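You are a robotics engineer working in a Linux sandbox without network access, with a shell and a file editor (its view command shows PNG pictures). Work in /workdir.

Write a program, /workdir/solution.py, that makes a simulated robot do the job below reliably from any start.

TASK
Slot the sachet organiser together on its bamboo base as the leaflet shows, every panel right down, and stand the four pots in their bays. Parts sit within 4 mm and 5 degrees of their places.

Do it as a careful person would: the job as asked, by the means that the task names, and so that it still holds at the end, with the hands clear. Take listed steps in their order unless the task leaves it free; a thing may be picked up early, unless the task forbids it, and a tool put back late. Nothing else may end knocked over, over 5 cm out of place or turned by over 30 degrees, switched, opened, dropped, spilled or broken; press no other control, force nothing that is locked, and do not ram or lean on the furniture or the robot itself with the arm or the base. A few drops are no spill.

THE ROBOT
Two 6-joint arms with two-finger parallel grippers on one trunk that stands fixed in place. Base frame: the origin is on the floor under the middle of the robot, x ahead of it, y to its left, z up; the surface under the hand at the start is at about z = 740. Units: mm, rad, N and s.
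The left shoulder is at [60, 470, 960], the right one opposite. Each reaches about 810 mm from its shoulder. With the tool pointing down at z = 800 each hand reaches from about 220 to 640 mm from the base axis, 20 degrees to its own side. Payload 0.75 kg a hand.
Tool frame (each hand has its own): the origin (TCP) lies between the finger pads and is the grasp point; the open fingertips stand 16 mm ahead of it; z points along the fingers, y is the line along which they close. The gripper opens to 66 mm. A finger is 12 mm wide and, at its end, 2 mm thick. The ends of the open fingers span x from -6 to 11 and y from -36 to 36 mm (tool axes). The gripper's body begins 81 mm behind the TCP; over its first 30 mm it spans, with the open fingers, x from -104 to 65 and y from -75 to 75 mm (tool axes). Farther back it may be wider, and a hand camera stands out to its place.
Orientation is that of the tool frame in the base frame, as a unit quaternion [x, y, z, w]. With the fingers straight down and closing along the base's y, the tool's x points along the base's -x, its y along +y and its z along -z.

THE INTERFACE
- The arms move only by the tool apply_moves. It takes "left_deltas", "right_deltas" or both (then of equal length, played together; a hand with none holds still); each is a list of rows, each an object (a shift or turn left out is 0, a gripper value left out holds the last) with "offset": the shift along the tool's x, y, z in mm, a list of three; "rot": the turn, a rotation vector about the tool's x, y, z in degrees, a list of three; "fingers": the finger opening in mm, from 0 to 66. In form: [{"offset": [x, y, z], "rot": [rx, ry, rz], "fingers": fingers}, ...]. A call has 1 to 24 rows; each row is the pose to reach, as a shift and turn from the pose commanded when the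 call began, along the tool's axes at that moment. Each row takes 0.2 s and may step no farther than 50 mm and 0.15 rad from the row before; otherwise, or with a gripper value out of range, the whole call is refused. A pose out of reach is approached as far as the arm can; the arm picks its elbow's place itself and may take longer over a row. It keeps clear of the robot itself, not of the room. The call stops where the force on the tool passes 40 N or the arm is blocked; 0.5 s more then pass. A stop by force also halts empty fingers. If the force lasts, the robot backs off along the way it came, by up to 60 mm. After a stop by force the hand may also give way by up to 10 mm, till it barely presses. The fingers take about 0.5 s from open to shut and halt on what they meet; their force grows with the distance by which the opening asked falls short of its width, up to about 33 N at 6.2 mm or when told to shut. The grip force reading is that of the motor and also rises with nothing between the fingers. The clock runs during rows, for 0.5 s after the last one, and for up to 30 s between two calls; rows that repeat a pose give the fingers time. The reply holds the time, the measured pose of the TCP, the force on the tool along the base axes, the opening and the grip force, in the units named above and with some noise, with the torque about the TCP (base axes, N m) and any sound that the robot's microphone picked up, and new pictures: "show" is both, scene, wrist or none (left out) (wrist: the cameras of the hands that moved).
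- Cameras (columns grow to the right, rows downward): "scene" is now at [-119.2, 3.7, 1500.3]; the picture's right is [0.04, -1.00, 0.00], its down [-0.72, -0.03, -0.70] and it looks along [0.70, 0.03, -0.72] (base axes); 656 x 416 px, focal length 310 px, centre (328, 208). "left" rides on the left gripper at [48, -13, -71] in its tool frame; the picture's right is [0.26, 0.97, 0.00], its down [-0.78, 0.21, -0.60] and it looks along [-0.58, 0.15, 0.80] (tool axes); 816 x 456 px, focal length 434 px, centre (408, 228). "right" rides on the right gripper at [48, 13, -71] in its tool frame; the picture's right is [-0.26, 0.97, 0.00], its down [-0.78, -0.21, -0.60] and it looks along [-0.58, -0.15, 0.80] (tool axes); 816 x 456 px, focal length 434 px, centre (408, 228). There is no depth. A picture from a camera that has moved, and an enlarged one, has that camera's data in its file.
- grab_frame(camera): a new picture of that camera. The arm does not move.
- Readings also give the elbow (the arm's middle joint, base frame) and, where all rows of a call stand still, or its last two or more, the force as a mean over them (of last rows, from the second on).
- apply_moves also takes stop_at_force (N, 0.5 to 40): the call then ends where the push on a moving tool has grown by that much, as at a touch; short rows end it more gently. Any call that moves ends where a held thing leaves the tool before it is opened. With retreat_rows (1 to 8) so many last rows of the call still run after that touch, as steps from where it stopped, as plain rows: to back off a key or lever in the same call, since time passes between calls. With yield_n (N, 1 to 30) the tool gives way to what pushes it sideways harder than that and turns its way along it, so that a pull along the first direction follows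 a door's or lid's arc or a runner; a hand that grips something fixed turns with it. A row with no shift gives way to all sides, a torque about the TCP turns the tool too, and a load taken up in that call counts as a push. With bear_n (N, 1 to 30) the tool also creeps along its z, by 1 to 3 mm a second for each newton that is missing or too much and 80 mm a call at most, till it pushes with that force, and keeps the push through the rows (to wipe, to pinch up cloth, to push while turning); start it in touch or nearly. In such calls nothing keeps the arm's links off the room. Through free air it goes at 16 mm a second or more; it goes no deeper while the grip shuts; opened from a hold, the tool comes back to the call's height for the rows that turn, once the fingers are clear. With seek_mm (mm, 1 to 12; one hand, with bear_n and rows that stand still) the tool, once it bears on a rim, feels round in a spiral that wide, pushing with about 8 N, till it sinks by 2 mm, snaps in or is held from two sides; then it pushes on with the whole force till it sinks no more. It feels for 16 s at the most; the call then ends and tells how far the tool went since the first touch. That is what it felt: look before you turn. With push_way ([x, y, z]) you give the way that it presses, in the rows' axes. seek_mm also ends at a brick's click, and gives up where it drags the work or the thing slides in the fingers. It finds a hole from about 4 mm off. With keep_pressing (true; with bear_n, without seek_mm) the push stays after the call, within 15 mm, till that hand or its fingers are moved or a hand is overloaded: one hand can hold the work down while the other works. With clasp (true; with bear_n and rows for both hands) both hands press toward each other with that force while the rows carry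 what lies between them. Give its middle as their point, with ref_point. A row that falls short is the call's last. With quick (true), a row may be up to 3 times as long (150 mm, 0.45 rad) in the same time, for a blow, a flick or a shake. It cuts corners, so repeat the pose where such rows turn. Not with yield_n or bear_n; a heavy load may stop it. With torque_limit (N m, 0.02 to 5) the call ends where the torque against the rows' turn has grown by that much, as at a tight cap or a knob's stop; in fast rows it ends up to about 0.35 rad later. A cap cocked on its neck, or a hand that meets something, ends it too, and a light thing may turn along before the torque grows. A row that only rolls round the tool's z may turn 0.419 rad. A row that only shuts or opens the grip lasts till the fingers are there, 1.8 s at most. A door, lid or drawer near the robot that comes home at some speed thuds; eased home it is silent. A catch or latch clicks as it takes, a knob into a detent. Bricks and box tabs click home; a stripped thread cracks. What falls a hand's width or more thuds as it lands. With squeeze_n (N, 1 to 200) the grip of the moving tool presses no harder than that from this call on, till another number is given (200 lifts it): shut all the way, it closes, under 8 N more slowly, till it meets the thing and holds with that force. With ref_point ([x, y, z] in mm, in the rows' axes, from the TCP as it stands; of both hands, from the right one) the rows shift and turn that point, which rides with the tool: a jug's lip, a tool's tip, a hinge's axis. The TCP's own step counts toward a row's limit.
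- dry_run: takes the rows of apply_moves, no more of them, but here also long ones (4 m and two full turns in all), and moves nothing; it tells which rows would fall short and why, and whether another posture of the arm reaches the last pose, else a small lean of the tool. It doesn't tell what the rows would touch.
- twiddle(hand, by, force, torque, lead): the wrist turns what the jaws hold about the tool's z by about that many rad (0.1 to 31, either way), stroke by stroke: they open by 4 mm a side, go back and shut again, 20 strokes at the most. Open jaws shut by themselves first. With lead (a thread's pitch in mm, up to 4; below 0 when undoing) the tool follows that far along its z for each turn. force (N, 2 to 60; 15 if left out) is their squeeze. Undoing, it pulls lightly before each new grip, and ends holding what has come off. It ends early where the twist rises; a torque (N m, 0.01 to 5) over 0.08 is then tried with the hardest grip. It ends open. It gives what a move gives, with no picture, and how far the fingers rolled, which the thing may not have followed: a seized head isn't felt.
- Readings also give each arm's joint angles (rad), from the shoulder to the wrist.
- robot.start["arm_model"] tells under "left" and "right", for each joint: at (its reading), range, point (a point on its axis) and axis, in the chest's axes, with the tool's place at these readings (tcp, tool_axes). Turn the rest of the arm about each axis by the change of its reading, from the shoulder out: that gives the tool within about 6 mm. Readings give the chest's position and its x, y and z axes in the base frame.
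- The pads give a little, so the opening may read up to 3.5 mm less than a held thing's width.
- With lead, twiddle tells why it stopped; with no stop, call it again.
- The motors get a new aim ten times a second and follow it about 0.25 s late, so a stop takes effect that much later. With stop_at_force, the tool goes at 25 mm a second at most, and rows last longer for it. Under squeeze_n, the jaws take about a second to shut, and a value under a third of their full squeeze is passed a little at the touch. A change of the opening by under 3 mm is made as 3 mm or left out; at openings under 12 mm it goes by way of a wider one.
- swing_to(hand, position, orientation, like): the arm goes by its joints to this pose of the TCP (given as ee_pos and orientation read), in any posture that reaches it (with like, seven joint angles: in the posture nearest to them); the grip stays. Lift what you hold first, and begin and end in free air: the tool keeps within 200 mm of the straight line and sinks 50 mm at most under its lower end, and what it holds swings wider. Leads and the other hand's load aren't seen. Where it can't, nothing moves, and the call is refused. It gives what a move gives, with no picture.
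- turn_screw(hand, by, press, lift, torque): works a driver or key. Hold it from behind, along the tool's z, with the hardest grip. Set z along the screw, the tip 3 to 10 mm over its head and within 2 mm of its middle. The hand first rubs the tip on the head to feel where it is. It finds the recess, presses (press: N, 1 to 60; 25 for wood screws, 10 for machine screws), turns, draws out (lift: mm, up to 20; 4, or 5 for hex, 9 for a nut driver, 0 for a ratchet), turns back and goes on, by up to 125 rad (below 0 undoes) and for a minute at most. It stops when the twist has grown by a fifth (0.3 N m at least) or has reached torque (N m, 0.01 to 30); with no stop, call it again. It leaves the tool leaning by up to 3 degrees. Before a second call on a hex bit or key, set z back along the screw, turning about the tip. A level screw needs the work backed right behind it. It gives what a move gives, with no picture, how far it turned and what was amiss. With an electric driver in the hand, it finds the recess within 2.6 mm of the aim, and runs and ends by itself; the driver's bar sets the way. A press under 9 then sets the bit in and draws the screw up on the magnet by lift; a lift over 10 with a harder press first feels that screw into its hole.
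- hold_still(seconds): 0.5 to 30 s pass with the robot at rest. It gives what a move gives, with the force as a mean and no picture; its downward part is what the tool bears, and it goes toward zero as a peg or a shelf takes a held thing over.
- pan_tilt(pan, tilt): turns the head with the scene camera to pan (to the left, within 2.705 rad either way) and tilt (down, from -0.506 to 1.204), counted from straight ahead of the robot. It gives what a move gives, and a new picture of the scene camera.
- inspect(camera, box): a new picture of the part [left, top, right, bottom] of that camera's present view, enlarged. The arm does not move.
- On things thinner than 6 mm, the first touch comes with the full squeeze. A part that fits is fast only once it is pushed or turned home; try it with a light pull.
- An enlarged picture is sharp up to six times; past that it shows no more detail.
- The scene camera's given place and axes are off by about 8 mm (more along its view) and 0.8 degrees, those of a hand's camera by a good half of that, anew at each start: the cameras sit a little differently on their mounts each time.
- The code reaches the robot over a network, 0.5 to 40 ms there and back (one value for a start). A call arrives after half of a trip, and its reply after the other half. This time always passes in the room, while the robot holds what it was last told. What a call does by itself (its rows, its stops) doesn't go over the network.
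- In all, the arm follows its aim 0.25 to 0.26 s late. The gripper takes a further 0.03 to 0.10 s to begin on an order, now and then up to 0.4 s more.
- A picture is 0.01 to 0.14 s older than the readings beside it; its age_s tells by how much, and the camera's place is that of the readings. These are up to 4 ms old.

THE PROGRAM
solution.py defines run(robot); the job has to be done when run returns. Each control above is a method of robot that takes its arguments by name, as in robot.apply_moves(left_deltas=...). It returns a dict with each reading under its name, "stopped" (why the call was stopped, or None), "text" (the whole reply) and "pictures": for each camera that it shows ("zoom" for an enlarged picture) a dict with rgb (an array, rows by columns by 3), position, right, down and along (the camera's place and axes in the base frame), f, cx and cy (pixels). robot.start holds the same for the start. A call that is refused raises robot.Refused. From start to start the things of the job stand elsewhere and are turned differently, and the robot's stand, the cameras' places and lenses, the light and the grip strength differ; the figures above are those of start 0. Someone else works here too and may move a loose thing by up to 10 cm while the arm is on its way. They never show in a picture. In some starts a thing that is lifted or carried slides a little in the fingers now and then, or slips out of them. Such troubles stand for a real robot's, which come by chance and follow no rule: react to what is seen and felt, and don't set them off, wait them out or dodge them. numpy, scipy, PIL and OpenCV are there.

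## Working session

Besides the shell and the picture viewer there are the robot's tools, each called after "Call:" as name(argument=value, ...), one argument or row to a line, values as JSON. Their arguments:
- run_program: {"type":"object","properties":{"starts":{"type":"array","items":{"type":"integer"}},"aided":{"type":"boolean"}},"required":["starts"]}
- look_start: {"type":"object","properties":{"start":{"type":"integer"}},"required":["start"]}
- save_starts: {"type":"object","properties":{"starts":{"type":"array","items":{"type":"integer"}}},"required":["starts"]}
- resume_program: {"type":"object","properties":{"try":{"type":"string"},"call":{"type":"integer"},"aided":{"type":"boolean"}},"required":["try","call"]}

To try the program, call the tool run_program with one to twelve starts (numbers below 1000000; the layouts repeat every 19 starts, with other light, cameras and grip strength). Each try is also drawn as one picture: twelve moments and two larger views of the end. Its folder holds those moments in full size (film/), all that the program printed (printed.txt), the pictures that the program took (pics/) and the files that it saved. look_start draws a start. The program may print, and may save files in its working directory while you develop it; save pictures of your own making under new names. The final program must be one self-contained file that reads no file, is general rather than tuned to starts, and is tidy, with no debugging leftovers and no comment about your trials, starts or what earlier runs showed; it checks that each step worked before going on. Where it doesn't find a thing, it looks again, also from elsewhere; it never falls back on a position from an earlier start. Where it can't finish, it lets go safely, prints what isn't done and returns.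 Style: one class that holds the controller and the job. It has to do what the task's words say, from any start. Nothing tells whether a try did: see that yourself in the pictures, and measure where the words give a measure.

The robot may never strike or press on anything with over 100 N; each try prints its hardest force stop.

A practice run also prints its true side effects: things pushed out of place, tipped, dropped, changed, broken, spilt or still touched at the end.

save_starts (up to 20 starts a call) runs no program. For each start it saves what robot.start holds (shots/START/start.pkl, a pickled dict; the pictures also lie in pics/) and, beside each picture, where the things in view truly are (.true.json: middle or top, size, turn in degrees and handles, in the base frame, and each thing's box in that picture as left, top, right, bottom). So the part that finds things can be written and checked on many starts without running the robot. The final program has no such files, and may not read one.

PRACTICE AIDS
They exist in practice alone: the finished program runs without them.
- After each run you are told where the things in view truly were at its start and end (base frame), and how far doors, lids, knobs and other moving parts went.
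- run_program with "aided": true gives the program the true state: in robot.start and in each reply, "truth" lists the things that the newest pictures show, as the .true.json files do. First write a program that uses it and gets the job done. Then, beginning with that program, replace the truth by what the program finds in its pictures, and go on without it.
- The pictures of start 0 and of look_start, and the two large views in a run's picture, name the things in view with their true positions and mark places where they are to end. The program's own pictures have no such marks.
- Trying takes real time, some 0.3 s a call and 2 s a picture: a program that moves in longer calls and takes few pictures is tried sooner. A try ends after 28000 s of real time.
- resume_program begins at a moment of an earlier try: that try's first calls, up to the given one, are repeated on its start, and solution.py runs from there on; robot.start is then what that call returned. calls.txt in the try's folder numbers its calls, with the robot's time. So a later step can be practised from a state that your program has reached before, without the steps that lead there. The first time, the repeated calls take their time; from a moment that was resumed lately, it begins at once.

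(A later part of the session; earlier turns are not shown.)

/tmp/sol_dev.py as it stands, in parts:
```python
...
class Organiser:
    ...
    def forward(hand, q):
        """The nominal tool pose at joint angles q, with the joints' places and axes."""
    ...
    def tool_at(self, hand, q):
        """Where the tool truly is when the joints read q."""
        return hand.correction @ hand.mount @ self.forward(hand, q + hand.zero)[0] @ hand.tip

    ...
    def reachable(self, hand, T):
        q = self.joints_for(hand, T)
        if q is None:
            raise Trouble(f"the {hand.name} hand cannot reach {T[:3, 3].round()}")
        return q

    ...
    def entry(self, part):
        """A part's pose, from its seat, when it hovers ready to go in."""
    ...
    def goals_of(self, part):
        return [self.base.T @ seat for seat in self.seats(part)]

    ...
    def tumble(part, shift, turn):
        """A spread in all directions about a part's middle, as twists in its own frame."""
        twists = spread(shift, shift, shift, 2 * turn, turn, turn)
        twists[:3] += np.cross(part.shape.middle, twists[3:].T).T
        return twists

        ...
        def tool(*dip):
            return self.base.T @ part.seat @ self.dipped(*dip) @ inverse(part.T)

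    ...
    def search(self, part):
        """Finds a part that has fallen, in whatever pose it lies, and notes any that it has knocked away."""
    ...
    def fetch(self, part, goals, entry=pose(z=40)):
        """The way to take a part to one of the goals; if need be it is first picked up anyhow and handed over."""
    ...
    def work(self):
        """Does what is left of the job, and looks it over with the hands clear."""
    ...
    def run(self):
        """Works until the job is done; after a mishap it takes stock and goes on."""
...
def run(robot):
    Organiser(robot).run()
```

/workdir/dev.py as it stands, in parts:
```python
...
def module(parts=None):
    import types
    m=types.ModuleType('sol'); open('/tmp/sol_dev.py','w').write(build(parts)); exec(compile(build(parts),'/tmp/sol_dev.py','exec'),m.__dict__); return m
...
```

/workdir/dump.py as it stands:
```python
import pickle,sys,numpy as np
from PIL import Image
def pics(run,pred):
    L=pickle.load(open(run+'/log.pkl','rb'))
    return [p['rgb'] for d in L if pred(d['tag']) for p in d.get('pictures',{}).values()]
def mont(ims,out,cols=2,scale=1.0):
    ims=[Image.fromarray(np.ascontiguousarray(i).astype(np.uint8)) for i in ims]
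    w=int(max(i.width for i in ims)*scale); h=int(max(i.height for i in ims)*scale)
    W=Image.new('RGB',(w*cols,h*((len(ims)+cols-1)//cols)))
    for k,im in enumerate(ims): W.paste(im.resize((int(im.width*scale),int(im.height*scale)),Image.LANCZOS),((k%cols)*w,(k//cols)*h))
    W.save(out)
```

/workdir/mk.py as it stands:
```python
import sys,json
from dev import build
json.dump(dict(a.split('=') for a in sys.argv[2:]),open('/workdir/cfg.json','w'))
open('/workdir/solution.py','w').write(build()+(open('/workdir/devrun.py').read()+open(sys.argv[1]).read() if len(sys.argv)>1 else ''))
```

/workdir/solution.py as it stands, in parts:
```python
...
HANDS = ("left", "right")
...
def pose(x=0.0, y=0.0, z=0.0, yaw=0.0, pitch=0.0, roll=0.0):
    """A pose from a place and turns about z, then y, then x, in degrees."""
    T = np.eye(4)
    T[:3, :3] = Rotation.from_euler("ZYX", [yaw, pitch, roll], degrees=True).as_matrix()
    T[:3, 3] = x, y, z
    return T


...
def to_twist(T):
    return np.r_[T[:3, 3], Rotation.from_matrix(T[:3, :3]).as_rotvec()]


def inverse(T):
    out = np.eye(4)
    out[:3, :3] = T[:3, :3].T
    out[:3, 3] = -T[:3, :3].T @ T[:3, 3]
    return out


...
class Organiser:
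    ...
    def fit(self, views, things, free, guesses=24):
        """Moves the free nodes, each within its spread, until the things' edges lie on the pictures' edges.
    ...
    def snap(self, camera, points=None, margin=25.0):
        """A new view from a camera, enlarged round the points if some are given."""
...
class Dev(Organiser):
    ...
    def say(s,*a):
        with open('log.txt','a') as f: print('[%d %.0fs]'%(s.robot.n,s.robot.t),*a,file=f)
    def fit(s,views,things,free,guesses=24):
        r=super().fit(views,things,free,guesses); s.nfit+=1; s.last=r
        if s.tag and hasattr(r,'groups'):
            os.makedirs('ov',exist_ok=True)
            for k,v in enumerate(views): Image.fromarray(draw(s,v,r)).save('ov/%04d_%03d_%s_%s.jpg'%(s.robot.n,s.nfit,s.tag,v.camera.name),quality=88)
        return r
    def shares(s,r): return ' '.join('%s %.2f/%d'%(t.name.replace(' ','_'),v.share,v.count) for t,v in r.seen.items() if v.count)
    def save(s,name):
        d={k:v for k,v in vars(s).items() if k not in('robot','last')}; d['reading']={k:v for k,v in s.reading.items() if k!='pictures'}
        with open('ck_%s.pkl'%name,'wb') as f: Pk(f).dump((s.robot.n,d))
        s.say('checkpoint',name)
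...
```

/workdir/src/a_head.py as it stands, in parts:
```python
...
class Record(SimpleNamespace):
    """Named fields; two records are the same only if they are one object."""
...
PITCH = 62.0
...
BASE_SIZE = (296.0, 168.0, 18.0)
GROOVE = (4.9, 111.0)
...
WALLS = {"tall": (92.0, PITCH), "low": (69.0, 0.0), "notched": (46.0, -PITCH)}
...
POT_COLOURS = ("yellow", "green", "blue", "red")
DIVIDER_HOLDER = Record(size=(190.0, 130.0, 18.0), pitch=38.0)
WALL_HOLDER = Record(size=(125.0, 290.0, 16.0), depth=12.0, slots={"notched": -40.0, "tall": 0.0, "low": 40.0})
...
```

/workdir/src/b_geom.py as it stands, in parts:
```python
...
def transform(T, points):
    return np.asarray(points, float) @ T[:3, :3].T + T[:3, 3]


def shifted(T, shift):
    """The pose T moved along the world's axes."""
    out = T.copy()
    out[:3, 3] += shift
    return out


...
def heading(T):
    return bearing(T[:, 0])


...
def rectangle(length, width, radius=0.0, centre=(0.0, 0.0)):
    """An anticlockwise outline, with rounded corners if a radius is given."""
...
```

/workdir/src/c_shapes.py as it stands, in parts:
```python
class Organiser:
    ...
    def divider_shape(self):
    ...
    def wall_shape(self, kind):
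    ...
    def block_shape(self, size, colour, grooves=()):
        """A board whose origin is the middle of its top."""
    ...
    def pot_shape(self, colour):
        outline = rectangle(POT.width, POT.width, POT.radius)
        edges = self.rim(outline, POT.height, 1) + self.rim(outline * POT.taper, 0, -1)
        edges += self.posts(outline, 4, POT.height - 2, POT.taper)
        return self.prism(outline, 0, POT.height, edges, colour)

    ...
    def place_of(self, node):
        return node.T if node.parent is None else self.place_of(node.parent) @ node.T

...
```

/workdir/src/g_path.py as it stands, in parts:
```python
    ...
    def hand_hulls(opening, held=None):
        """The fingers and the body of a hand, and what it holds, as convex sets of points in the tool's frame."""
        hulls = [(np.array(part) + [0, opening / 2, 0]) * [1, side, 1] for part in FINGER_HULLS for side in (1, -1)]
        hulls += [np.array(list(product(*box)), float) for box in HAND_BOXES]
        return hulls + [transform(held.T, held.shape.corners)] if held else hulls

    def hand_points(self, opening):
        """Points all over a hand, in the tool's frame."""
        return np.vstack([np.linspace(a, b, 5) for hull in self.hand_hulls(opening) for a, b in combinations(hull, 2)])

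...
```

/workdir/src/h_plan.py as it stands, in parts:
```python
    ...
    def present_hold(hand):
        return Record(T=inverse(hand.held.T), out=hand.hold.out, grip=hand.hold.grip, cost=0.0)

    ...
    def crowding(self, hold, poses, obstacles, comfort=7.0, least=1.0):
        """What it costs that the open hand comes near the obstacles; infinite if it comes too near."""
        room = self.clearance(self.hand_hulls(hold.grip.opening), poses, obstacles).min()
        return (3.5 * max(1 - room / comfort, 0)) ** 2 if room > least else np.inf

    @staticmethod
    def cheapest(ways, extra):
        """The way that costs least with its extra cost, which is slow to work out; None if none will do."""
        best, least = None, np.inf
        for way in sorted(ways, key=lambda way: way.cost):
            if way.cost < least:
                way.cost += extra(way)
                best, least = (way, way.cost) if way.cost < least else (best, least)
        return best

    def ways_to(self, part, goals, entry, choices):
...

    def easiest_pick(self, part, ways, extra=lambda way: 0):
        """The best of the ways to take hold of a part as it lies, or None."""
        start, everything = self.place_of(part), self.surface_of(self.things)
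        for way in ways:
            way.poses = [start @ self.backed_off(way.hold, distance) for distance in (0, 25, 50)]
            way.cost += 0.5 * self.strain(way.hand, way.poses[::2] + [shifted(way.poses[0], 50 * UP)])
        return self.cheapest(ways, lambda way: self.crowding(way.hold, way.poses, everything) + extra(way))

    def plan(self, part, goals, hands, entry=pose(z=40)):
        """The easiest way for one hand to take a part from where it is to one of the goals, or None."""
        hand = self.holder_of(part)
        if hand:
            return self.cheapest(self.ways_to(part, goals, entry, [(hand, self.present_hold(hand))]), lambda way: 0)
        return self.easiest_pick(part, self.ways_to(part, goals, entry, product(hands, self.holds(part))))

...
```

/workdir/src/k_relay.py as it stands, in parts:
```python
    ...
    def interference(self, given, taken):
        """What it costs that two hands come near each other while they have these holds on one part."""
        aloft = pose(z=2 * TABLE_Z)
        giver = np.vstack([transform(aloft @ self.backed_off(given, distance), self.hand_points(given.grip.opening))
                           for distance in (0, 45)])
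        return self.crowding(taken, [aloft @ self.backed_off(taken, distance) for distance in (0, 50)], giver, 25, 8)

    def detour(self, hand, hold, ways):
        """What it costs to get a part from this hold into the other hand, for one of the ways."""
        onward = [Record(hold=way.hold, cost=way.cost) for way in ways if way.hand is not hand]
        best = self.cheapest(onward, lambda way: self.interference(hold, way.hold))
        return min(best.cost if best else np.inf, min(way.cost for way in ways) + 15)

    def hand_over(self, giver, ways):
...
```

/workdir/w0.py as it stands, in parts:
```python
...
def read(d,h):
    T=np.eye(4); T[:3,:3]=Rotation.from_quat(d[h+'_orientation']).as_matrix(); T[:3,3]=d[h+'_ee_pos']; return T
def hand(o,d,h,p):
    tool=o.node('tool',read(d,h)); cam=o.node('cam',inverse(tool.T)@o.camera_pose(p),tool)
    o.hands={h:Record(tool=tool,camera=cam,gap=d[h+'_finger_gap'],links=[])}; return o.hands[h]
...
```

```bash
cd /workdir; for f in x3.py x4.py w2.py t30.py dev.py ev.py ovm.py t35.py; do echo "=== $f"; cat $f; done; ls runs | tail -40
```

```text
=== x3.py
def tw(T): return to_twist(T)*[1,1,1,573,573,573]
class Test(Dev):
    def look(s,cameras,points,things,free,wanted):
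        s.tag='look'; b=[n.T for n,_ in free]; hs=[h for h in s.hands.values() if h.camera in cameras]; tb=[h.tool.T for h in hs]; n0=s.nfit
        try: return super().look(cameras,points,things,free,wanted)
        finally:
            s.tag=''; r=s.last
            s.say('look%s'%('' if s.nfit==n0+1 else '-WIDE'),*['%s %s'%(n.name[:6],tw(inverse(T)@n.T).round(1)) for (n,_),T in zip(free[:2],b)],*['%s %.1f/%.1f'%(h.name[0],np.linalg.norm(tw(inverse(T)@h.tool.T)[:3]),np.linalg.norm(tw(inverse(T)@h.tool.T)[3:])) for h,T in zip(hs,tb)],'|',' '.join('%.2f/%d'%(v.share,v.count) for v in list(r.seen.values())[:2]),'min %.2f'%min(v.share for v in r.seen.values() if v.count))
    def grip(s,hand,part):
        try: super().grip(hand,part)
        finally: s.say('grip',hand.name,part.name,hand.gap,s.reading[hand.name+'_grasp_force'])
    def sight(s,part):
        r=super().sight(part); s.say('  sight',part.name,'%.1f'%r,tw(inverse(s.base.T@part.seat)@s.place_of(part)),[s.reading[h+'_contact_force'] for h in HANDS if s.hands[h].held]); return r
    def feel_for_groove(s,hand,entry,point):
        s.feel=(entry,point)
        try: return super().feel_for_groove(hand,entry,point)
        finally: s.feel=None
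    def settle(s,hand,T,tolerance=(3,2,3),points=((0,0,0),),tries=4):
        n=s.robot.n; super().settle(hand,T,tolerance,points,tries)
        if tries>4:
            a=T[:3,1]; m=(transform(hand.tool.T,points)-transform(T,points))@np.array([np.cross(a,[0,0,1]),a,[0,0,1]]).T
            s.say('  settle',s.robot.n-n,m.ravel())
    def glide(s,hand,*poses,pace=8.0,fingers=None):
        super().glide(hand,*poses,pace=pace,fingers=fingers)
        if getattr(s,'feel',None) and pace<2:
            e,p=s.feel; d=transform(hand.tool.T,p)-transform(e,p); s.say('  peck side %.1f z %.1f'%(d@e[:3,1],d[2]),s.reading[hand.name+'_contact_force'])
    def take(s,way,part):
        s.say('TAKE',part.name,way.hand.name,'tilt %.0f'%np.degrees(np.arccos(-way.hold[2,2])),'x %.0f'%(way.hold@pose(z=16))[0,3],'cost %.1f'%way.cost); super().take(way,part)
    def take_stock(s):
        s.say('TROUBLE',repr(sys.exc_info()[1])); s.nt=getattr(s,'nt',0)+1; s.save('trouble%d'%s.nt); super().take_stock()
    def true_rel(s):
        T=s.robot.truth; b=[t for t in T if t['name']=='organiser base']
        if not b: return s.say('no base in truth')
        B=pose(*b[0]['centre'][:2],758,b[0]['yaw']); out=[]
        for t in T:
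            p=transform(inverse(B),t['centre'])
            if abs(p[0])<150 and abs(p[1])<90 and t is not b[0]: out.append('%s%s y%d t%s'%(t['name'][:3],p.round(),(t['yaw']-b[0]['yaw']+45)%90-45,t.get('tilt')))
        s.say('TRUTH',*out)
    def go(s):
        st=vars(s).setdefault('stage',[])
        def step(name,f,*a):
            if name not in st: f(*a); st.append(name); s.save(name)
        step('prepared',s.prepare); step('arranged',s.persist,s.arrange)
        for k,p in enumerate(s.dividers+s.walls): step('p%d'%k,s.persist,s.put_in,p)
        if 'order' not in vars(s): s.order=sorted(s.pots,key=s.difficulty,reverse=True)
        for p in s.order: step(p.name.split()[0],s.persist,s.put_in,p)
        for h in s.hands.values(): s.park(h)
        s.snap(s.head); s.true_rel(); print('FINISHED')
=== x4.py
# drop data: lets parts fall at random moments and saves the views
exec(open('/workdir/x3.py').read())
import re
Base=Test
class Dropped(Exception): pass
class Test(Base):
    rows=None
    def drive(s,hand,path,fingers=None):
        if s.rows is not None and hand.held is s.target:
            if s.rows<len(path):
                k=s.rows; s.rows=None; part=hand.held
                try:
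                    s.say('DROP',part.name,'row',k,'of',len(path))
                    commands=list(path[:k+3]); s.dropat=k; s.droprows(hand,commands,k,s.opening_for(part))
                except Trouble as e: s.say(e)
                raise Dropped()
            s.rows-=len(path)
        super().drive(hand,path,fingers)
    def droprows(s,hand,path,k,opening):
        if k>20: Base.drive(s,hand,path[:k-10]); path=path[k-10:]; k=10
        rows=[]
        for j,q in enumerate(path):
            hand.lag=np.clip(hand.lag+(q-hand.aim)/REVERSAL,-1,1); hand.aim=q; T=s.command_for(hand,q); t=to_twist(inverse(hand.command)@T)
            rows.append({'offset':t[:3].tolist(),'rot':np.degrees(t[3:]).tolist()})
            if j>=k: rows[-1]['fingers']=float(opening)
        s.take_reading(s.robot.apply_moves(**{hand.name+'_deltas':rows})); hand.command=T
        if s.reading['stopped']: s.take_command(hand)
    def sight(s,part):
        if s.rows is not None and part is s.target:
            s.rows=0; h=[h for h in s.hands.values() if h.held][0]; s.drive(h,[h.aim]*3)
        return super().sight(part)
    def drop(s,part):
        s.target,s.rows=part,int(s.rng.integers(7,30)); s.home=s.place_of(part)
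        try: s.put_in(part)
        except Dropped: pass
        except Trouble as e: s.say('TROUBLE',e); s.rows=None; return
        hand=[h for h in s.hands.values() if h.held][0]; hand.held=None; s.attach(part,None); s.things.remove(part)
        s.lift(hand,60)
        for h in s.hands.values(): s.park(h)
        s.views=s.views_round(np.r_[s.outline_of([part]).mean(0)[:2],TABLE_Z],260); s.fallen=part; s.truth=s.robot.truth
        s.nd=getattr(s,'nd',0)+1; s.save('drop%d'%s.nd); s.views=None
        for t in s.truth:
            if part.name.split()[0] in t['name'] and (part not in s.dividers or t.get('tilt')) and 'holder' not in t['name']: s.say('FELL',part.name,'from',part.T[:3,3],t['centre'],t['yaw'],t.get('tilt'))
    def go(s):
        n=int(re.search(r'start(\d+)',os.getcwd())[1]); s.rng=np.random.default_rng(n); mode=n%3
        s.prepare(); s.persist(s.arrange)
        k=s.rng.integers(0,5) if mode==0 else 5
        for p in s.dividers[:k]: s.persist(s.put_in,p)
        if mode==0:
            s.drop(s.dividers[k])
            if k<4: s.drop(s.dividers[4])
        k=3 if mode==2 else s.rng.integers(0,3) if mode==1 else 0
        for p in s.walls[:k]: s.persist(s.put_in,p)
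        for p in s.walls[k:k+2]: s.drop(p)
        for p in sorted(s.pots,key=s.difficulty,reverse=True)[:4 if mode==2 else 2]: s.drop(p)
        print('FINISHED')
=== w2.py
# load a checkpoint offline
from dev import *
import dev,time
m=module(); globals().update({k:v for k,v in vars(m).items() if k[:2]!='__'}); dev.Record=Record
from PIL import Image
def load(run,name,cls=None):
    o=(cls or Organiser).__new__(cls or Organiser); n,d=pickle.load(open(f'/workdir/runs/{run}/ck_{name}.pkl','rb')); vars(o).update(d); o.n=n; return o
def calls(run): return pickle.load(open(f'/workdir/runs/{run}/calls.pkl','rb'))
def reshape(o):
    grooves=[rectangle(*GROOVE,0,(k*PITCH,0)) for k in range(-2,3)]
    o.base.shape=o.block_shape(BASE_SIZE,'bamboo',grooves); o.divider_holder.shape=o.block_shape(DIVIDER_HOLDER.size,'grey'); o.wall_holder.shape=o.block_shape(WALL_HOLDER.size,'grey')
    for d in o.dividers: d.shape=o.divider_shape()
    for d,k in zip(o.walls,WALLS): d.shape=o.wall_shape(k)
    for d,k in zip(o.pots,POT_COLOURS): d.shape=o.pot_shape(k)
    return o
=== t30.py
from w2 import *
import glob
# plan check on the real surveyed states
class Dry(Organiser):
    def park(s,h): pass
    def take(s,way,part): part.T=way.goal
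    travel=glide=lift=let_go=locate=lambda s,*a,**k:None
    def draw_base(s,goal): s.base.T=goal
rng=np.random.default_rng(int(sys.argv[1]) if len(sys.argv)>1 else 0)
for f in sorted(glob.glob('runs/01[67]_*/ck_prepared.pkl'),key=lambda f:int(f.split('start')[1].split('/')[0])):
    o=load(f.split('/')[1],'prepared',Dry); out=[]
    try: o.arrange()
    except Trouble as e: print('   TROUBLE',e)
    o.base.T=o.base.T@pose(*rng.normal(0,2,2),0,rng.normal(0,.6))
    for p in o.dividers+o.walls+[None]:
        for p in [p] if p else sorted(o.pots,key=o.difficulty,reverse=True):
            w=o.way_in(p); out.append('------' if not w else '%s%s%d/%.0f'%(p.name[0].upper() if p in o.pots else '',w.hand.name[0],round(np.degrees(np.arccos(-w.hold[2,2]))),w.cost))
            p.parent=o.base; p.T=o.seats(p)[0]
    print(f.split('start')[1][:2],o.base.T[:2,3].round(),round(heading(o.base.T)),*out[3:])
=== dev.py
import importlib,sys,pickle,numpy as np,cv2,glob,json
np.set_printoptions(precision=2,suppress=True,linewidth=200)
from dump import mont
def build(parts=None):
    fs=sorted(glob.glob('/workdir/src/[a-z]_*.py'))
    if parts: fs=[f for f in fs if f.split('/')[-1][0] in parts]
    return ''.join(open(f).read() for f in fs)
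def module(parts=None):
    import types
    m=types.ModuleType('sol'); open('/tmp/sol_dev.py','w').write(build(parts)); exec(compile(build(parts),'/tmp/sol_dev.py','exec'),m.__dict__); return m
def draw(o,view,res=None,things=None,gamma=0.7,S=1):
    im=(255*(np.clip(view.rgb,0,255)/255)**gamma).astype(np.uint8)
    im=cv2.resize(im,None,fx=S,fy=S,interpolation=cv2.INTER_CUBIC)
    gs=[g for g in res.groups if g.view is view] if res else [o.visible_edges(view,t,o.robot_depth(view)) for t in things]
    for g in gs:
        p=o.project(view,g.points)[0]
        for k,q in enumerate(p):
            f=g.found[k] if res else True
            c=((0,200,255) if g.crease[k] else (0,255,0)) if f else ((255,0,255) if g.crease[k] else (255,0,0))
            cv2.circle(im,(int((q[0]*S-.5)*8),int((q[1]*S-.5)*8)),8,c,-1,cv2.LINE_AA,3)
    return im
def log(run): return pickle.load(open(f'/workdir/runs/{run}/log.pkl','rb'))
def mkrec(): return Record()
=== ev.py
# truth events: things that moved between pictures
import sys,pickle,numpy as np,re
for run in sys.argv[1:]:
    C=pickle.load(open(f'runs/{run}/calls.pkl','rb')); last={}; out=[]
    takes=[(int(m[1]),m[2]) for m in re.finditer(r'\[(\d+) \d+s\] (?:TAKE|grip \w+) (\w+)',open(f'runs/{run}/log.txt').read())]
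    for n,k,kw,r in C:
        if r.get('stopped'): out.append('%d STOP %s'%(n,r['stopped'][:70]))
        if r.get('sound') or 'thud' in r.get('text',''): out.append('%d SOUND %s'%(n,r.get('sound')))
        for t in r.get('truth') or []:
            nm=t['name']
            if 'organiser divider' in nm: continue
            p=np.r_[t['centre'],t['yaw']]
            if nm in last:
                d=p-last[nm][1]; d[3]=(d[3]+180)%360-180
                cur=[w for m,w in takes if last[nm][0]-25<=m<=n]+[w for m,w in takes if m<=n][-1:]
                held=any(w in nm for w in cur) or ('pot' in nm or 'wall' in nm and 'holder' not in nm) and 'base' in cur and False
                if (np.abs(d[:3]).max()>3.5 or abs(d[3])>2.5) and not held: out.append('%d-%d %s moved %s'%(last[nm][0],n,nm,d))
            last[nm]=(n,p)
    print(run,*out,sep='\n   ')
=== ovm.py
import sys,glob,numpy as np
from dump import mont
from PIL import Image
run=sys.argv[1]; fs=[f for p in sys.argv[2].split(',') for f in sorted(glob.glob(f'/workdir/runs/{run}/ov/{p}*'))]
print([f.split('/')[-1] for f in fs])
mont([np.array(Image.open(f)) for f in fs],'/workdir/pics/m1.png',int(sys.argv[3]) if len(sys.argv)>3 else 2,float(sys.argv[4]) if len(sys.argv)>4 else 0.8)
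=== t35.py
from w2 import *
import glob,re
ims=[]; prev={}
sel=sys.argv[1:] or [f[14:16]+'-'+f[-5] for f in sorted(glob.glob('runs/018_*/ck_drop*.pkl'))]
for a in sel:
    r,d=a.split('-'); o=reshape(load('018_start'+r,'drop'+d)); p=o.fallen; t=time.time()
    if a=='40-4': continue
    for n in prev.get(r,[]): o.things.append(n); o.parts.append(n)
    roots=[t for t in o.things if t.parent is None and t.shape.colour in('grey','bamboo')]
    o.fit(o.views,[o.table]+o.things,[(x,spread(4,4,yaw=2)) for x in roots]+[(v.camera,spread(.7,.7,.7,.15,.15,.15)) for v in o.views[:4]],60)
    ok=o.recognise(p,o.views); mid=(p.shape.corners.min(0)+p.shape.corners.max(0))/2
    res=o.fit(o.views,[p],[(p,o.tumble(p,1,.5))])
    tr=[t for t in o.truth if p.name.split()[0]+' ' in t['name']+' ' and 'holder' not in t['name'] and not t['name'].startswith('yellow') or t['name'].startswith(p.name.split()[0])]
    def err(T):
        c=transform(T,mid); t=min(tr,key=lambda t:np.linalg.norm(c-t['centre'])); return '%.0f/%.0f'%(np.linalg.norm(c-t['centre']),np.degrees(np.arccos(T[2,2]))-(t.get('tilt') or 0))
    print(a,p.name[:7],'%.0fs'%(time.time()-t),ok,'%.0f %.2f'%(res.score,res.seen[p].share),err(p.T),end=' | ')
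    prev.setdefault(r,[]).append(o.node(p.name,p.T,None,p.shape))
    o.things.append(p); o.views=None; dev.Record=Record
    class Pk(pickle.Pickler):
        def reducer_override(s,x): return (mkrec,(),dict(vars(x))) if type(x).__name__=='Record' and not isinstance(x,type) else NotImplemented
    Pk(open(f'runs/018_start{r}/ck_found{d}.pkl','wb')).dump((o.n,vars(o)))
011_start0
011_start1
011_start2
012_start0
012_start1
013_start0
013_start15
013_start7
014_start0
014_start1
015_start0
015_start1
015_start2
015_start3
016_start0
016_start1
016_start4
016_start5
016_start6
016_start7
017_start10
017_start11
017_start12
017_start13
017_start14
017_start15
017_start16
017_start17
017_start8
017_start9
018_start30
018_start33
018_start34
018_start36
018_start37
018_start38
018_start39
018_start40
018_start41
018_start43
```

```bash
cd /workdir; cat > w2.py <<'EOF'
# load a checkpoint offline
from dev import *
import dev,time
m=module(); globals().update({k:v for k,v in vars(m).items() if k[:2]!='__'}); dev.Record=Record
from PIL import Image
def load(run,name,cls=None):
    o=(cls or Organiser).__new__(cls or Organiser); n,d=pickle.load(open(f'/workdir/runs/{run}/ck_{name}.pkl','rb')); vars(o).update(d); o.n=n
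    if not hasattr(o,'prepared'):
        reshape(o); o.prepared=True; o.arranged=name!='prepared'; o.parts=[*o.dividers,*o.walls,*o.pots]
        for p in o.parts: p.done=p.parent is o.base
        for h in o.hands.values(): h.hold=None
    return o
def calls(run): return pickle.load(open(f'/workdir/runs/{run}/calls.pkl','rb'))
def reshape(o):
    grooves=[rectangle(*GROOVE,0,(k*PITCH,0)) for k in range(-2,3)]
    o.base.shape=o.block_shape(BASE_SIZE,'bamboo',grooves); o.divider_holder.shape=o.block_shape(DIVIDER_HOLDER.size,'grey'); o.wall_holder.shape=o.block_shape(WALL_HOLDER.size,'grey')
    for d in o.dividers: d.shape=o.divider_shape()
    for d,k in zip(o.walls,WALLS): d.shape=o.wall_shape(k)
    for d,k in zip(o.pots,POT_COLOURS): d.shape=o.pot_shape(k)
    return o
class Dry(Organiser):
    """no robot: moves are taken as done"""
    out=None
    def note(s,*a): s.out=(s.out or [])+[' '.join(map(str,a))]
    def follow(s,hand,corners,pace,fingers=None):
        hand.q=hand.aim=corners[-1]; hand.tool.T=s.tool_at(hand,hand.q); hand.links=s.forward(hand,hand.q)[1][[1,2,4]]
        if fingers is not None: hand.gap=fingers
    def set_fingers(s,hand,o): hand.gap=o if o else s.want
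    def grip(s,way,part): s.want=way.hold.grip.width-1; s.note('grip',way.hand.name[0],'w%d'%way.hold.grip.width,'tilt%.0f'%np.degrees(np.arccos(-(s.place_of(part)@way.hold.T)[2,2])),'c%.1f'%way.cost); super().grip(way,part)
    def settle(s,hand,T,*a): s.follow(hand,[s.reachable(hand,T)],0)
    def feel_for_groove(s,hand,entry,point): s.settle(hand,shifted(entry,[0,0,-5])); return np.zeros(3)
    def locate(s,*a): pass
    def sight(s,part): return 0
EOF
cat > t37.py <<'EOF'
from w2 import *
import glob,traceback
# whole job, dry, on the real surveyed states
fs=sorted(glob.glob('runs/01[678]_*/ck_prepared.pkl'),key=lambda f:int(f.split('start')[1].split('/')[0]))
for f in fs:
    if sys.argv[1:] and f.split('start')[1].split('/')[0] not in sys.argv[1:]: continue
    o=load(f.split('/')[1],'prepared',Dry); t=time.time(); o.take_stock=lambda:None
    try: o.work()
    except Exception as e: o.note('TROUBLE',traceback.format_exc() if not isinstance(e,Trouble) else e)
    print(f.split('start')[1][:2],'%.0fs'%(time.time()-t),o.base.T[:2,3].round(),round(heading(o.base.T)),'|'.join(x.replace('grip ','').replace('tilt','') for x in o.out),flush=True)
EOF
timeout 550 python3 t37.py 0 1 4 8 11 15
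```

```text
0/ 23s [338.  97.] -91 l w55 0 c1.0|r w55 0 c1.0|r w55 10 c1.6|l w55 0 c1.1|l w57 0 c1.8|l w4 15 c0.3|l w4 15 c0.4|l w4 15 c0.4|l w4 15 c0.4|l w4 30 c1.9|r w4 35 c4.4|r w4 20 c3.3|r w4 20 c4.4|r w55 30 c6.6|r w55 20 c4.3|l w55 0 c1.1|l w55 0 c1.1
1/ 18s [421.  50.] -110 l w55 0 c1.0|r w55 10 c1.5|r w55 10 c1.5|l w55 10 c1.3|l w57 0 c2.6|l w4 15 c0.1|l w4 15 c0.1|l w4 20 c0.8|l w4 30 c1.8|l w4 30 c3.5|r w4 35 c3.9|r w4 20 c3.9|r w4 20 c2.4|r w55 30 c6.3|l w55 20 c6.6|l w55 10 c4.9|r w55 20 c3.4
4/ 19s [372.  45.] -107 l w55 0 c1.1|r w55 0 c1.0|l w57 0 c2.9|l w4 15 c0.1|l w4 15 c0.2|l w4 15 c0.2|l w4 25 c1.0|l w4 20 c3.1|r w4 30 c2.6|r w4 20 c1.8|r w4 20 c1.7|r w55 50 c9.9|r w55 20 c4.2|l w55 10 c3.7|r w55 10 c2.7
8/ 18s [428.  78.] -89 l w55 nan c1.0|r w55 10 c1.5|r w55 30 c2.7|l w55 20 c1.6|l w57 0 c2.3|l w4 20 c1.0|l w4 15 c0.7|l w4 20 c0.6|l w4 35 c2.2|l w4 30 c5.6|r w4 35 c8.7|r w4 20 c6.0|r w4 20 c5.1|r w55 50 c7.8|r w55 30 c7.0|l w55 10 c3.4|l w55 0 c1.9
11 20s [337.  12.] -95 l w55 0 c1.0|r w55 0 c1.0|l w57 0 c3.0|l w4 15 c0.4|l w4 15 c0.4|l w4 15 c0.6|l w4 15 c3.0|l w4 30 c8.9|r w4 20 c2.2|r w4 10 c1.6|r w4 20 c1.8|r w55 40 c6.6|r w55 20 c3.1|l w55 10 c2.9|r w55 0 c1.7
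15 16s [435.  58.] -94 l w55 0 c1.0|r w55 20 c2.8|r w55 20 c1.8|l w55 20 c1.6|l w57 0 c3.9|l w4 15 c0.4|l w4 15 c0.4|l w4 25 c1.3|l w4 40 c3.2|l w4 35 c6.8|r w4 30 c7.2|r w4 20 c5.1|r w4 20 c2.2|r w55 50 c7.1|r w55 20 c5.9|l w55 20 c5.2|l w55 10 c3.4/workdir/w2.py:29: RuntimeWarning: invalid value encountered in arccos
  def grip(s,way,part): s.want=way.hold.grip.width-1; s.note('grip',way.hand.name[0],'w%d'%way.hold.grip.width,'tilt%.0f'%np.degrees(np.arccos(-(s.place_of(part)@way.hold.T)[2,2])),'c%.1f'%way.cost); super().grip(way,part)
```

```bash
cd /workdir; sed -i "s/np.arccos(-(s.place_of(part)@way.hold.T)\[2,2\])/np.arccos(np.clip(-(s.place_of(part)@way.hold.T)[2,2],-1,1))/" w2.py; ls runs/018_*/ck_found* | sed 's/runs.018_start//; s/.ck_found/-/; s/.pkl//' | tr '\n' ' '; cat > t38.py <<'EOF'
from w2 import *
import glob,traceback
sel=sys.argv[1:] or [f[14:16]+'-'+f[-5] for f in sorted(glob.glob('runs/018_*/ck_found*.pkl'))]
for a in sel:
    r,d=a.split('-'); o=load('018_start'+r,'found'+d,Dry); p=o.fallen; t=time.time()
    for x in o.things:
        if not hasattr(x,'done'): x.done=False
    for h in o.hands.values(): h.held=None
    p.done=False; T=p.T
    try: w=o.fetch(p,o.goals_of(p),o.entry(p)); o.note('way',w.hand.name[0],'%.1f'%w.cost)
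    except Exception as e: o.note('TROUBLE',traceback.format_exc() if not isinstance(e,Trouble) else e)
    c=transform(T,p.shape.middle)
    print(a,p.name,c.round(),'up %.2f n %.2f'%(T[2,2],T[2,1]),'%.0fs'%(time.time()-t),'|'.join(o.out),flush=True)
EOF
timeout 550 python3 t38.py 30-1 30-2 33-1
```

```text
30-1 30-2 30-3 30-4 30-5 33-1 33-2 33-3 33-4 36-1 36-2 36-3 36-4 36-5 36-6 37-1 37-2 37-3 37-4 40-1 40-2 40-3 43-1 43-2 43-3 43-4 30-1 divider [384. 152. 760.] up 0.00 n 1.00 11s grip l w57 tilt0 c20.4|grip r w4 tilt46 c8.9|grip l w4 tilt52 c10.5|way l 0.2
30-2 divider [382. 141. 764.] up 0.00 n 1.00 4s grip l w57 tilt0 c6.1|grip r w4 tilt48 c2.6|way r 0.3
33-1 divider [474. 436. 760.] up 0.01 n 1.00 8s grip l w57 tilt1 c6.1|grip r w4 tilt49 c3.6|way r 1.1
```

```bash
cd /workdir; (timeout 570 python3 t38.py 30-3 30-4 30-5 33-2 33-3 33-4 36-1 36-2 36-3 36-4 36-5 > /tmp/a.txt 2>&1 &); timeout 570 python3 t38.py 36-6 37-1 37-2 37-3 37-4 40-1 40-2 40-3 43-1 43-2 43-3 43-4 > /tmp/b.txt 2>&1; sleep 20; cat /tmp/a.txt /tmp/b.txt
```

```text
30-3 tall wall [ 410. -157.  778.] up -0.37 n -0.92 23s grip r w57 tilt23 c5.7|grip l w4 tilt41 c3.3|way l 0.3
30-4 low wall [ 420. -149.  783.] up -0.06 n 0.96 89s grip r w57 tilt17 c6.3|grip l w4 tilt36 c4.4|way l 0.1
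30-5 green pot [416. 495. 768.] up -0.03 n -1.00 0s way l 3.7
33-2 tall wall [ 447. -133.  794.] up 0.80 n -0.61 1s way r 12.5
36-6 red pot [395.   4. 816.] up 1.00 n -0.00 0s way r 2.5
37-1 tall wall [392. -64. 800.] up 0.92 n -0.38 1s way r 5.1
37-2 low wall [397. -85. 776.] up -0.45 n 0.88 31s grip r w57 tilt28 c8.4|grip l w4 tilt48 c2.7|way l 0.1
37-3 blue pot [ 464. -182.  813.] up 1.00 n 0.00 0s way r 2.7
37-4 red pot [ 295. -344.  799.] up 1.00 n -0.01 0s way r 2.3
40-1 low wall [499. -73. 774.] up -0.24 n -0.96 17s grip r w4 tilt73 c8.0|grip l w4 tilt77 c8.2|way l 0.6
40-2 notched wall [ 568. -147.  756.] up 0.09 n 1.00 17s grip r w57 tilt5 c10.8|grip l w4 tilt55 c6.7|way l 0.8
40-3 blue pot [ 492. -213.  814.] up 1.00 n -0.00 0s way r 6.8
43-1 low wall [406. -65. 792.] up 0.55 n -0.80 1s way r 7.3
43-2 notched wall [441. -53. 760.] up -0.02 n 1.00 16s TROUBLE no hand can get hold of the notched wall
43-3 blue pot [ 447. -309.  799.] up 1.00 n -0.01 0s way r 6.7
43-4 red pot [263. 507. 768.] up 0.02 n 1.00 9s grip l w55 tilt12 c3.2|grip r w55 tilt26 c3.5|way r 1.3
```

```bash
cd /workdir; pkill -f t38.py; cat > /tmp/prof.py <<'EOF'
import sys,cProfile,pstats,signal
sys.argv=['t38.py','30-4']
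cProfile.run(open('t38.py').read(),'/tmp/p.out')
pstats.Stats('/tmp/p.out').sort_stats('cumtime').print_stats(18)
EOF
PYTHONPATH=/workdir timeout 400 python3 /tmp/prof.py | cut -c1-150
```

```text
Traceback (most recent call last):
  File "/tmp/prof.py", line 3, in <module>
    cProfile.run(open('t38.py').read(),'/tmp/p.out')
    ~~~~~~~~~~~~^^^^^^^^^^^^^^^^^^^^^^^^^^^^^^^^^^^^
  File "<string>", line 1, in <module>
  File "/workdir/w2.py", line 2, in <module>
    from dev import *
  File "/workdir/dev.py", line 1, in <module>
    import importlib,sys,pickle,numpy as np,cv2,glob,json
ModuleNotFoundError: No module named 'cv2'
```

```bash
cd /workdir; timeout 400 python3 -m cProfile -o /tmp/p.out t38.py 30-4; python3 -c "
import pstats; pstats.Stats('/tmp/p.out').sort_stats('cumtime').print_stats(22)" | cut -c1-150 | tail -26
```

```text
30-4 low wall [ 420. -149.  783.] up -0.06 n 0.96 130s grip r w57 tilt17 c6.3|grip l w4 tilt36 c4.4|way l 0.1

   ncalls  tottime  percall  cumtime  percall filename:lineno(function)
    522/1    0.008    0.000  131.307  131.307 {built-in method builtins.exec}
        1    0.003    0.003  131.307  131.307 t38.py:1(<module>)
        1    0.013    0.013  130.426  130.426 /tmp/sol_dev.py:1644(fetch)
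   155/45    0.084    0.001  125.024    2.778 /tmp/sol_dev.py:1084(cheapest)
     8150    0.232    0.000  123.237    0.015 /tmp/sol_dev.py:1599(interference)
      150    0.018    0.000  121.715    0.811 /tmp/sol_dev.py:1606(detour)
     8014    0.027    0.000  121.620    0.015 /tmp/sol_dev.py:1609(<lambda>)
        2    0.020    0.010  101.516   50.758 /tmp/sol_dev.py:1104(easiest_pick)
      158    0.001    0.000  100.802    0.638 /tmp/sol_dev.py:1110(<lambda>)
      110    0.004    0.000   97.741    0.889 /tmp/sol_dev.py:1660(<lambda>)
    16305    4.834    0.000   90.909    0.006 /tmp/sol_dev.py:942(hand_points)
     8850    0.116    0.000   34.882    0.004 /tmp/sol_dev.py:1079(crowding)
     8941   16.881    0.002   34.527    0.004 /tmp/sol_dev.py:946(clearance)
        1    0.207    0.207   26.715   26.715 /tmp/sol_dev.py:1612(hand_over)
  5864668   21.469    0.000   21.469    0.000 {method 'reduce' of 'numpy.ufunc' objects}
  4899201    2.254    0.000    9.646    0.000 {method 'any' of 'numpy.ndarray' objects}
   163390    0.106    0.000    8.265    0.000 {method 'all' of 'numpy.ndarray' objects}
```

```bash
cd /workdir; python3 - <<'EOF'
import re
def sub(f,a,b):
    s=open(f).read(); assert s.count(a)==1,(f,a,s.count(a)); open(f,'w').write(s.replace(a,b))
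sub('src/g_path.py','''        return np.vstack([np.linspace(a, b, 5) for hull in self.hand_hulls(opening) for a, b in combinations(hull, 2)])''',
'''        pairs = np.array([pair for hull in self.hand_hulls(opening) for pair in combinations(hull, 2)])
        return np.linspace(pairs[:, 0], pairs[:, 1], 5).reshape(-1, 3)''')
sub('src/h_plan.py','''    def cheapest(ways, extra):
        """The way that costs least with its extra cost, which is slow to work out; None if none will do."""
        best, least = None, np.inf
        for way in sorted(ways, key=lambda way: way.cost):
            if way.cost < least:
                way.cost += extra(way)
                best, least = (way, way.cost) if way.cost < least else (best, least)
        return best
''','''    def cheapest(ways, *extras):
        """The way that costs least with its extra costs, which are slow to work out; None if none will do."""
        best, least = None, np.inf
        for way in sorted(ways, key=lambda way: way.cost):
            for extra in extras:
                way.cost += extra(way) if way.cost < least else 0
            if way.cost < least:
                best, least = way, way.cost
        return best
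''')
sub('src/h_plan.py','def easiest_pick(self, part, ways, extra=lambda way: 0):','def easiest_pick(self, part, ways, *extras):')
sub('src/h_plan.py','lambda way: self.crowding(way.hold, way.poses, everything) + extra(way))','lambda way: self.crowding(way.hold, way.poses, everything), *extras)')
sub('src/h_plan.py','[(hand, self.present_hold(hand))]), lambda way: 0)','[(hand, self.present_hold(hand))]))')
sub('src/k_relay.py','''        onward = [Record(hold=way.hold, cost=way.cost) for way in ways if way.hand is not hand]
        best = self.cheapest(onward, lambda way: self.interference(hold, way.hold))
        return min(best.cost if best else np.inf, min(way.cost for way in ways) + 15)
''','''        most = min(way.cost for way in ways) + 15
        onward = [Record(hold=way.hold, cost=way.cost) for way in ways if way.hand is not hand and way.cost < most]
        best = self.cheapest(onward, lambda way: self.interference(hold, way.hold))
        return min(best.cost, most) if best else most
''')
EOF
(timeout 570 python3 t38.py 30-1 30-3 30-4 30-5 33-2 33-3 33-4  > /tmp/a.txt 2>&1 &); timeout 570 python3 t38.py 36-1 36-2 36-3 36-4 36-5  > /tmp/b.txt 2>&1; sleep 45; cat /tmp/a.txt /tmp/b.txt
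```

```text
30-1 divider [384. 152. 760.] up 0.00 n 1.00 10s grip l w57 tilt0 c20.4|grip r w4 tilt46 c8.9|grip l w4 tilt52 c10.5|way l 0.2
30-3 tall wall [ 410. -157.  778.] up -0.37 n -0.92 11s grip r w57 tilt23 c5.7|grip l w4 tilt41 c3.3|way l 0.3
30-4 low wall [ 420. -149.  783.] up -0.06 n 0.96 13s grip r w57 tilt17 c6.3|grip l w4 tilt36 c4.4|way l 0.1
30-5 green pot [416. 495. 768.] up -0.03 n -1.00 0s way l 3.7
33-2 tall wall [ 447. -133.  794.] up 0.80 n -0.61 1s way r 12.5
33-3 blue pot [491.  11. 769.] up -0.03 n 1.00 3s grip r w55 tilt28 c3.1|grip l w55 tilt56 c3.4|way l 0.3
33-4 red pot [624. 319. 768.] up -0.02 n -1.00 5s grip l w55 tilt9 c2.2|grip r w55 tilt32 c2.4|way r 0.3
36-1 divider [466. 375. 789.] up 1.00 n -0.00 0s way l 0.3
36-2 divider [500. 442. 787.] up 1.00 n -0.02 0s way l 3.5
36-3 tall wall [ 480. -106.  785.] up 0.57 n -0.82 0s way l 2.1
36-4 low wall [ 479. -132.  761.] up -0.13 n -0.99 4s TROUBLE no hand can get hold of the low wall
36-5 blue pot [ 387. -317.  768.] up -0.02 n 1.00 3s grip r w55 tilt11 c1.6|grip l w55 tilt44 c2.8|way l 0.3
```

```bash
cd /workdir; cat > x5.py <<'EOF'
def tw(T): return to_twist(T)*[1,1,1,573,573,573]
def tilt_of(T): return np.degrees(np.arccos(np.clip(-T[2,2],-1,1)))
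import re
START=int(re.search(r'start(\d+)',os.getcwd())[1])
class Log(Dev):
    def look(s,cameras,points,things,free,wanted):
        s.tag='look'; b=[n.T for n,_ in free]; hs=[h for h in s.hands.values() if h.camera in cameras]; tb=[h.tool.T for h in hs]; n0=s.nfit
        try: return super().look(cameras,points,things,free,wanted)
        finally:
            s.tag=''; r=s.last
            s.say('look%s'%('' if s.nfit==n0+1 else '-WIDE'),*['%s %s'%(n.name[:6],tw(inverse(T)@n.T).round(1)) for (n,_),T in zip(free[:2],b)],*['%s %.1f/%.1f'%(h.name[0],np.linalg.norm(tw(inverse(T)@h.tool.T)[:3]),np.linalg.norm(tw(inverse(T)@h.tool.T)[3:])) for h,T in zip(hs,tb)],'|',' '.join('%.2f/%d'%(v.share,v.count) for v in list(r.seen.values())[:2]),'min %.2f'%min([v.share for v in r.seen.values() if v.count]+[1]))
    def grip(s,way,part):
        hand=way.hand; s.say('TAKE',part.name,hand.name,'w%d tilt %.0f'%(way.hold.grip.width,tilt_of(s.place_of(part)@way.hold.T)),'tips',(way.hold.T@pose(z=16))[:3,3],'cost %.1f'%way.cost)
        try: super().grip(way,part)
        finally: s.say('grip',hand.name,part.name,hand.gap,s.reading[hand.name+'_grasp_force'])
    def sight(s,part):
        r=super().sight(part); s.say('  sight',part.name,'%.1f'%r,tw(inverse(s.base.T@part.seat)@s.place_of(part)),[s.reading[h+'_contact_force'] for h in HANDS if s.hands[h].held]); return r
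    def feel_for_groove(s,hand,entry,point,*a):
        s.feel=(entry,point)
        try: return super().feel_for_groove(hand,entry,point,*a)
        finally: s.feel=None
    def settle(s,hand,T,tolerance=(3,2,3),points=((0,0,0),),tries=4):
        n=s.robot.n; super().settle(hand,T,tolerance,points,tries)
        if tries>4:
            a=T[:3,1]; m=(transform(hand.tool.T,points)-transform(T,points))@np.array([np.cross(a,[0,0,1]),a,[0,0,1]]).T
            s.say('  settle',s.robot.n-n,m.ravel())
    def glide(s,hand,*poses,pace=8.0,fingers=None):
        super().glide(hand,*poses,pace=pace,fingers=fingers)
        if getattr(s,'feel',None) and pace<2:
            e,p=s.feel; d=transform(hand.tool.T,p)-transform(e,p); s.say('  peck side %.1f z %.1f'%(d@e[:3,1],d[2]),s.reading[hand.name+'_contact_force'])
    def truth_of(s,part):
        key={'divider':'organiser divider'}.get(part.name,part.name.split()[0])
        mid=transform(s.place_of(part),(part.shape.corners.min(0)+part.shape.corners.max(0))/2)
        c=[t for t in s.robot.truth or [] if key in t['name'] and 'holder' not in t['name']]
        if not c: return 'no truth'
        t=min(c,key=lambda t:np.linalg.norm(mid-t['centre'])); return 'model %s tilt %.0f truth %s %s yaw %s tilt %s'%(mid,180-tilt_of(s.place_of(part)),t['name'],t['centre'],t['yaw'],t.get('tilt'))
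    def recognise(s,part,views):
        s.views=views; s.fallen=part; s.nv=getattr(s,'nv',0)+1; s.truth=s.robot.truth; s.save('views%d'%s.nv); s.views=None
        r=super().recognise(part,views); T=part.T
        s.tag='rec'; res=s.fit(views,[part],[(part,s.tumble(part,.5,.3))],1); s.tag=''; part.T=T
        s.say('RECOGNISE',part.name,r,s.shares(res),s.truth_of(part)); return r
    def lose(s,part): s.say('LOSE',part.name); super().lose(part)
    def hand_over(s,giver,*a): s.say('HANDOVER',giver.name,giver.held.name); s.nh=getattr(s,'nh',0)+1; s.save('over%d'%s.nh); super().hand_over(giver,*a)
    def put_in(s,part):
        s.np=getattr(s,'np',0)+1; s.say('PUT',part.name); s.save('put%d'%s.np); super().put_in(part)
    def prepare(s): super().prepare(); s.prepared=True; s.save('prepared')
    def work(s):
        try: super().work()
        except Exception as e:
            s.nt=getattr(s,'nt',0)+1; s.say('TROUBLE',repr(e),'at',[f.name for f in traceback.extract_tb(e.__traceback__)][2:]); s.troubled=True; s.save('trouble%d'%s.nt); s.troubled=False; raise
    def take_stock(s):
        s.say('STOCK')
        try: super().take_stock()
        except Exception as e:
            s.nt=getattr(s,'nt',0)+1; s.say('TROUBLE in stock',repr(e),'at',[f.name for f in traceback.extract_tb(e.__traceback__)][2:]); s.troubled=True; s.save('trouble%d'%s.nt); s.troubled=False; raise
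    def true_rel(s):
        T=s.robot.truth or []; b=[t for t in T if t['name']=='organiser base']
        if not b: return s.say('no base in truth')
        B=pose(*b[0]['centre'][:2],758,b[0]['yaw']); out=[]
        for t in T:
            p=transform(inverse(B),t['centre'])
            if abs(p[0])<150 and abs(p[1])<90 and t is not b[0]: out.append('%s%s y%d t%s'%(t['name'][:3],p.round(),(t['yaw']-b[0]['yaw']+45)%90-45,t.get('tilt')))
        s.say('TRUTH',*out)
    def go(s):
        if getattr(s,'troubled',False):
            s.troubled=False
            with suppress(Trouble): s.take_stock()
        s.run(); s.snap(s.head); s.true_rel()
Test=Log
EOF
python3 mk.py x5.py; python3 -c "import ast;ast.parse(open('/workdir/solution.py').read())"
```

```text
(no output)
```

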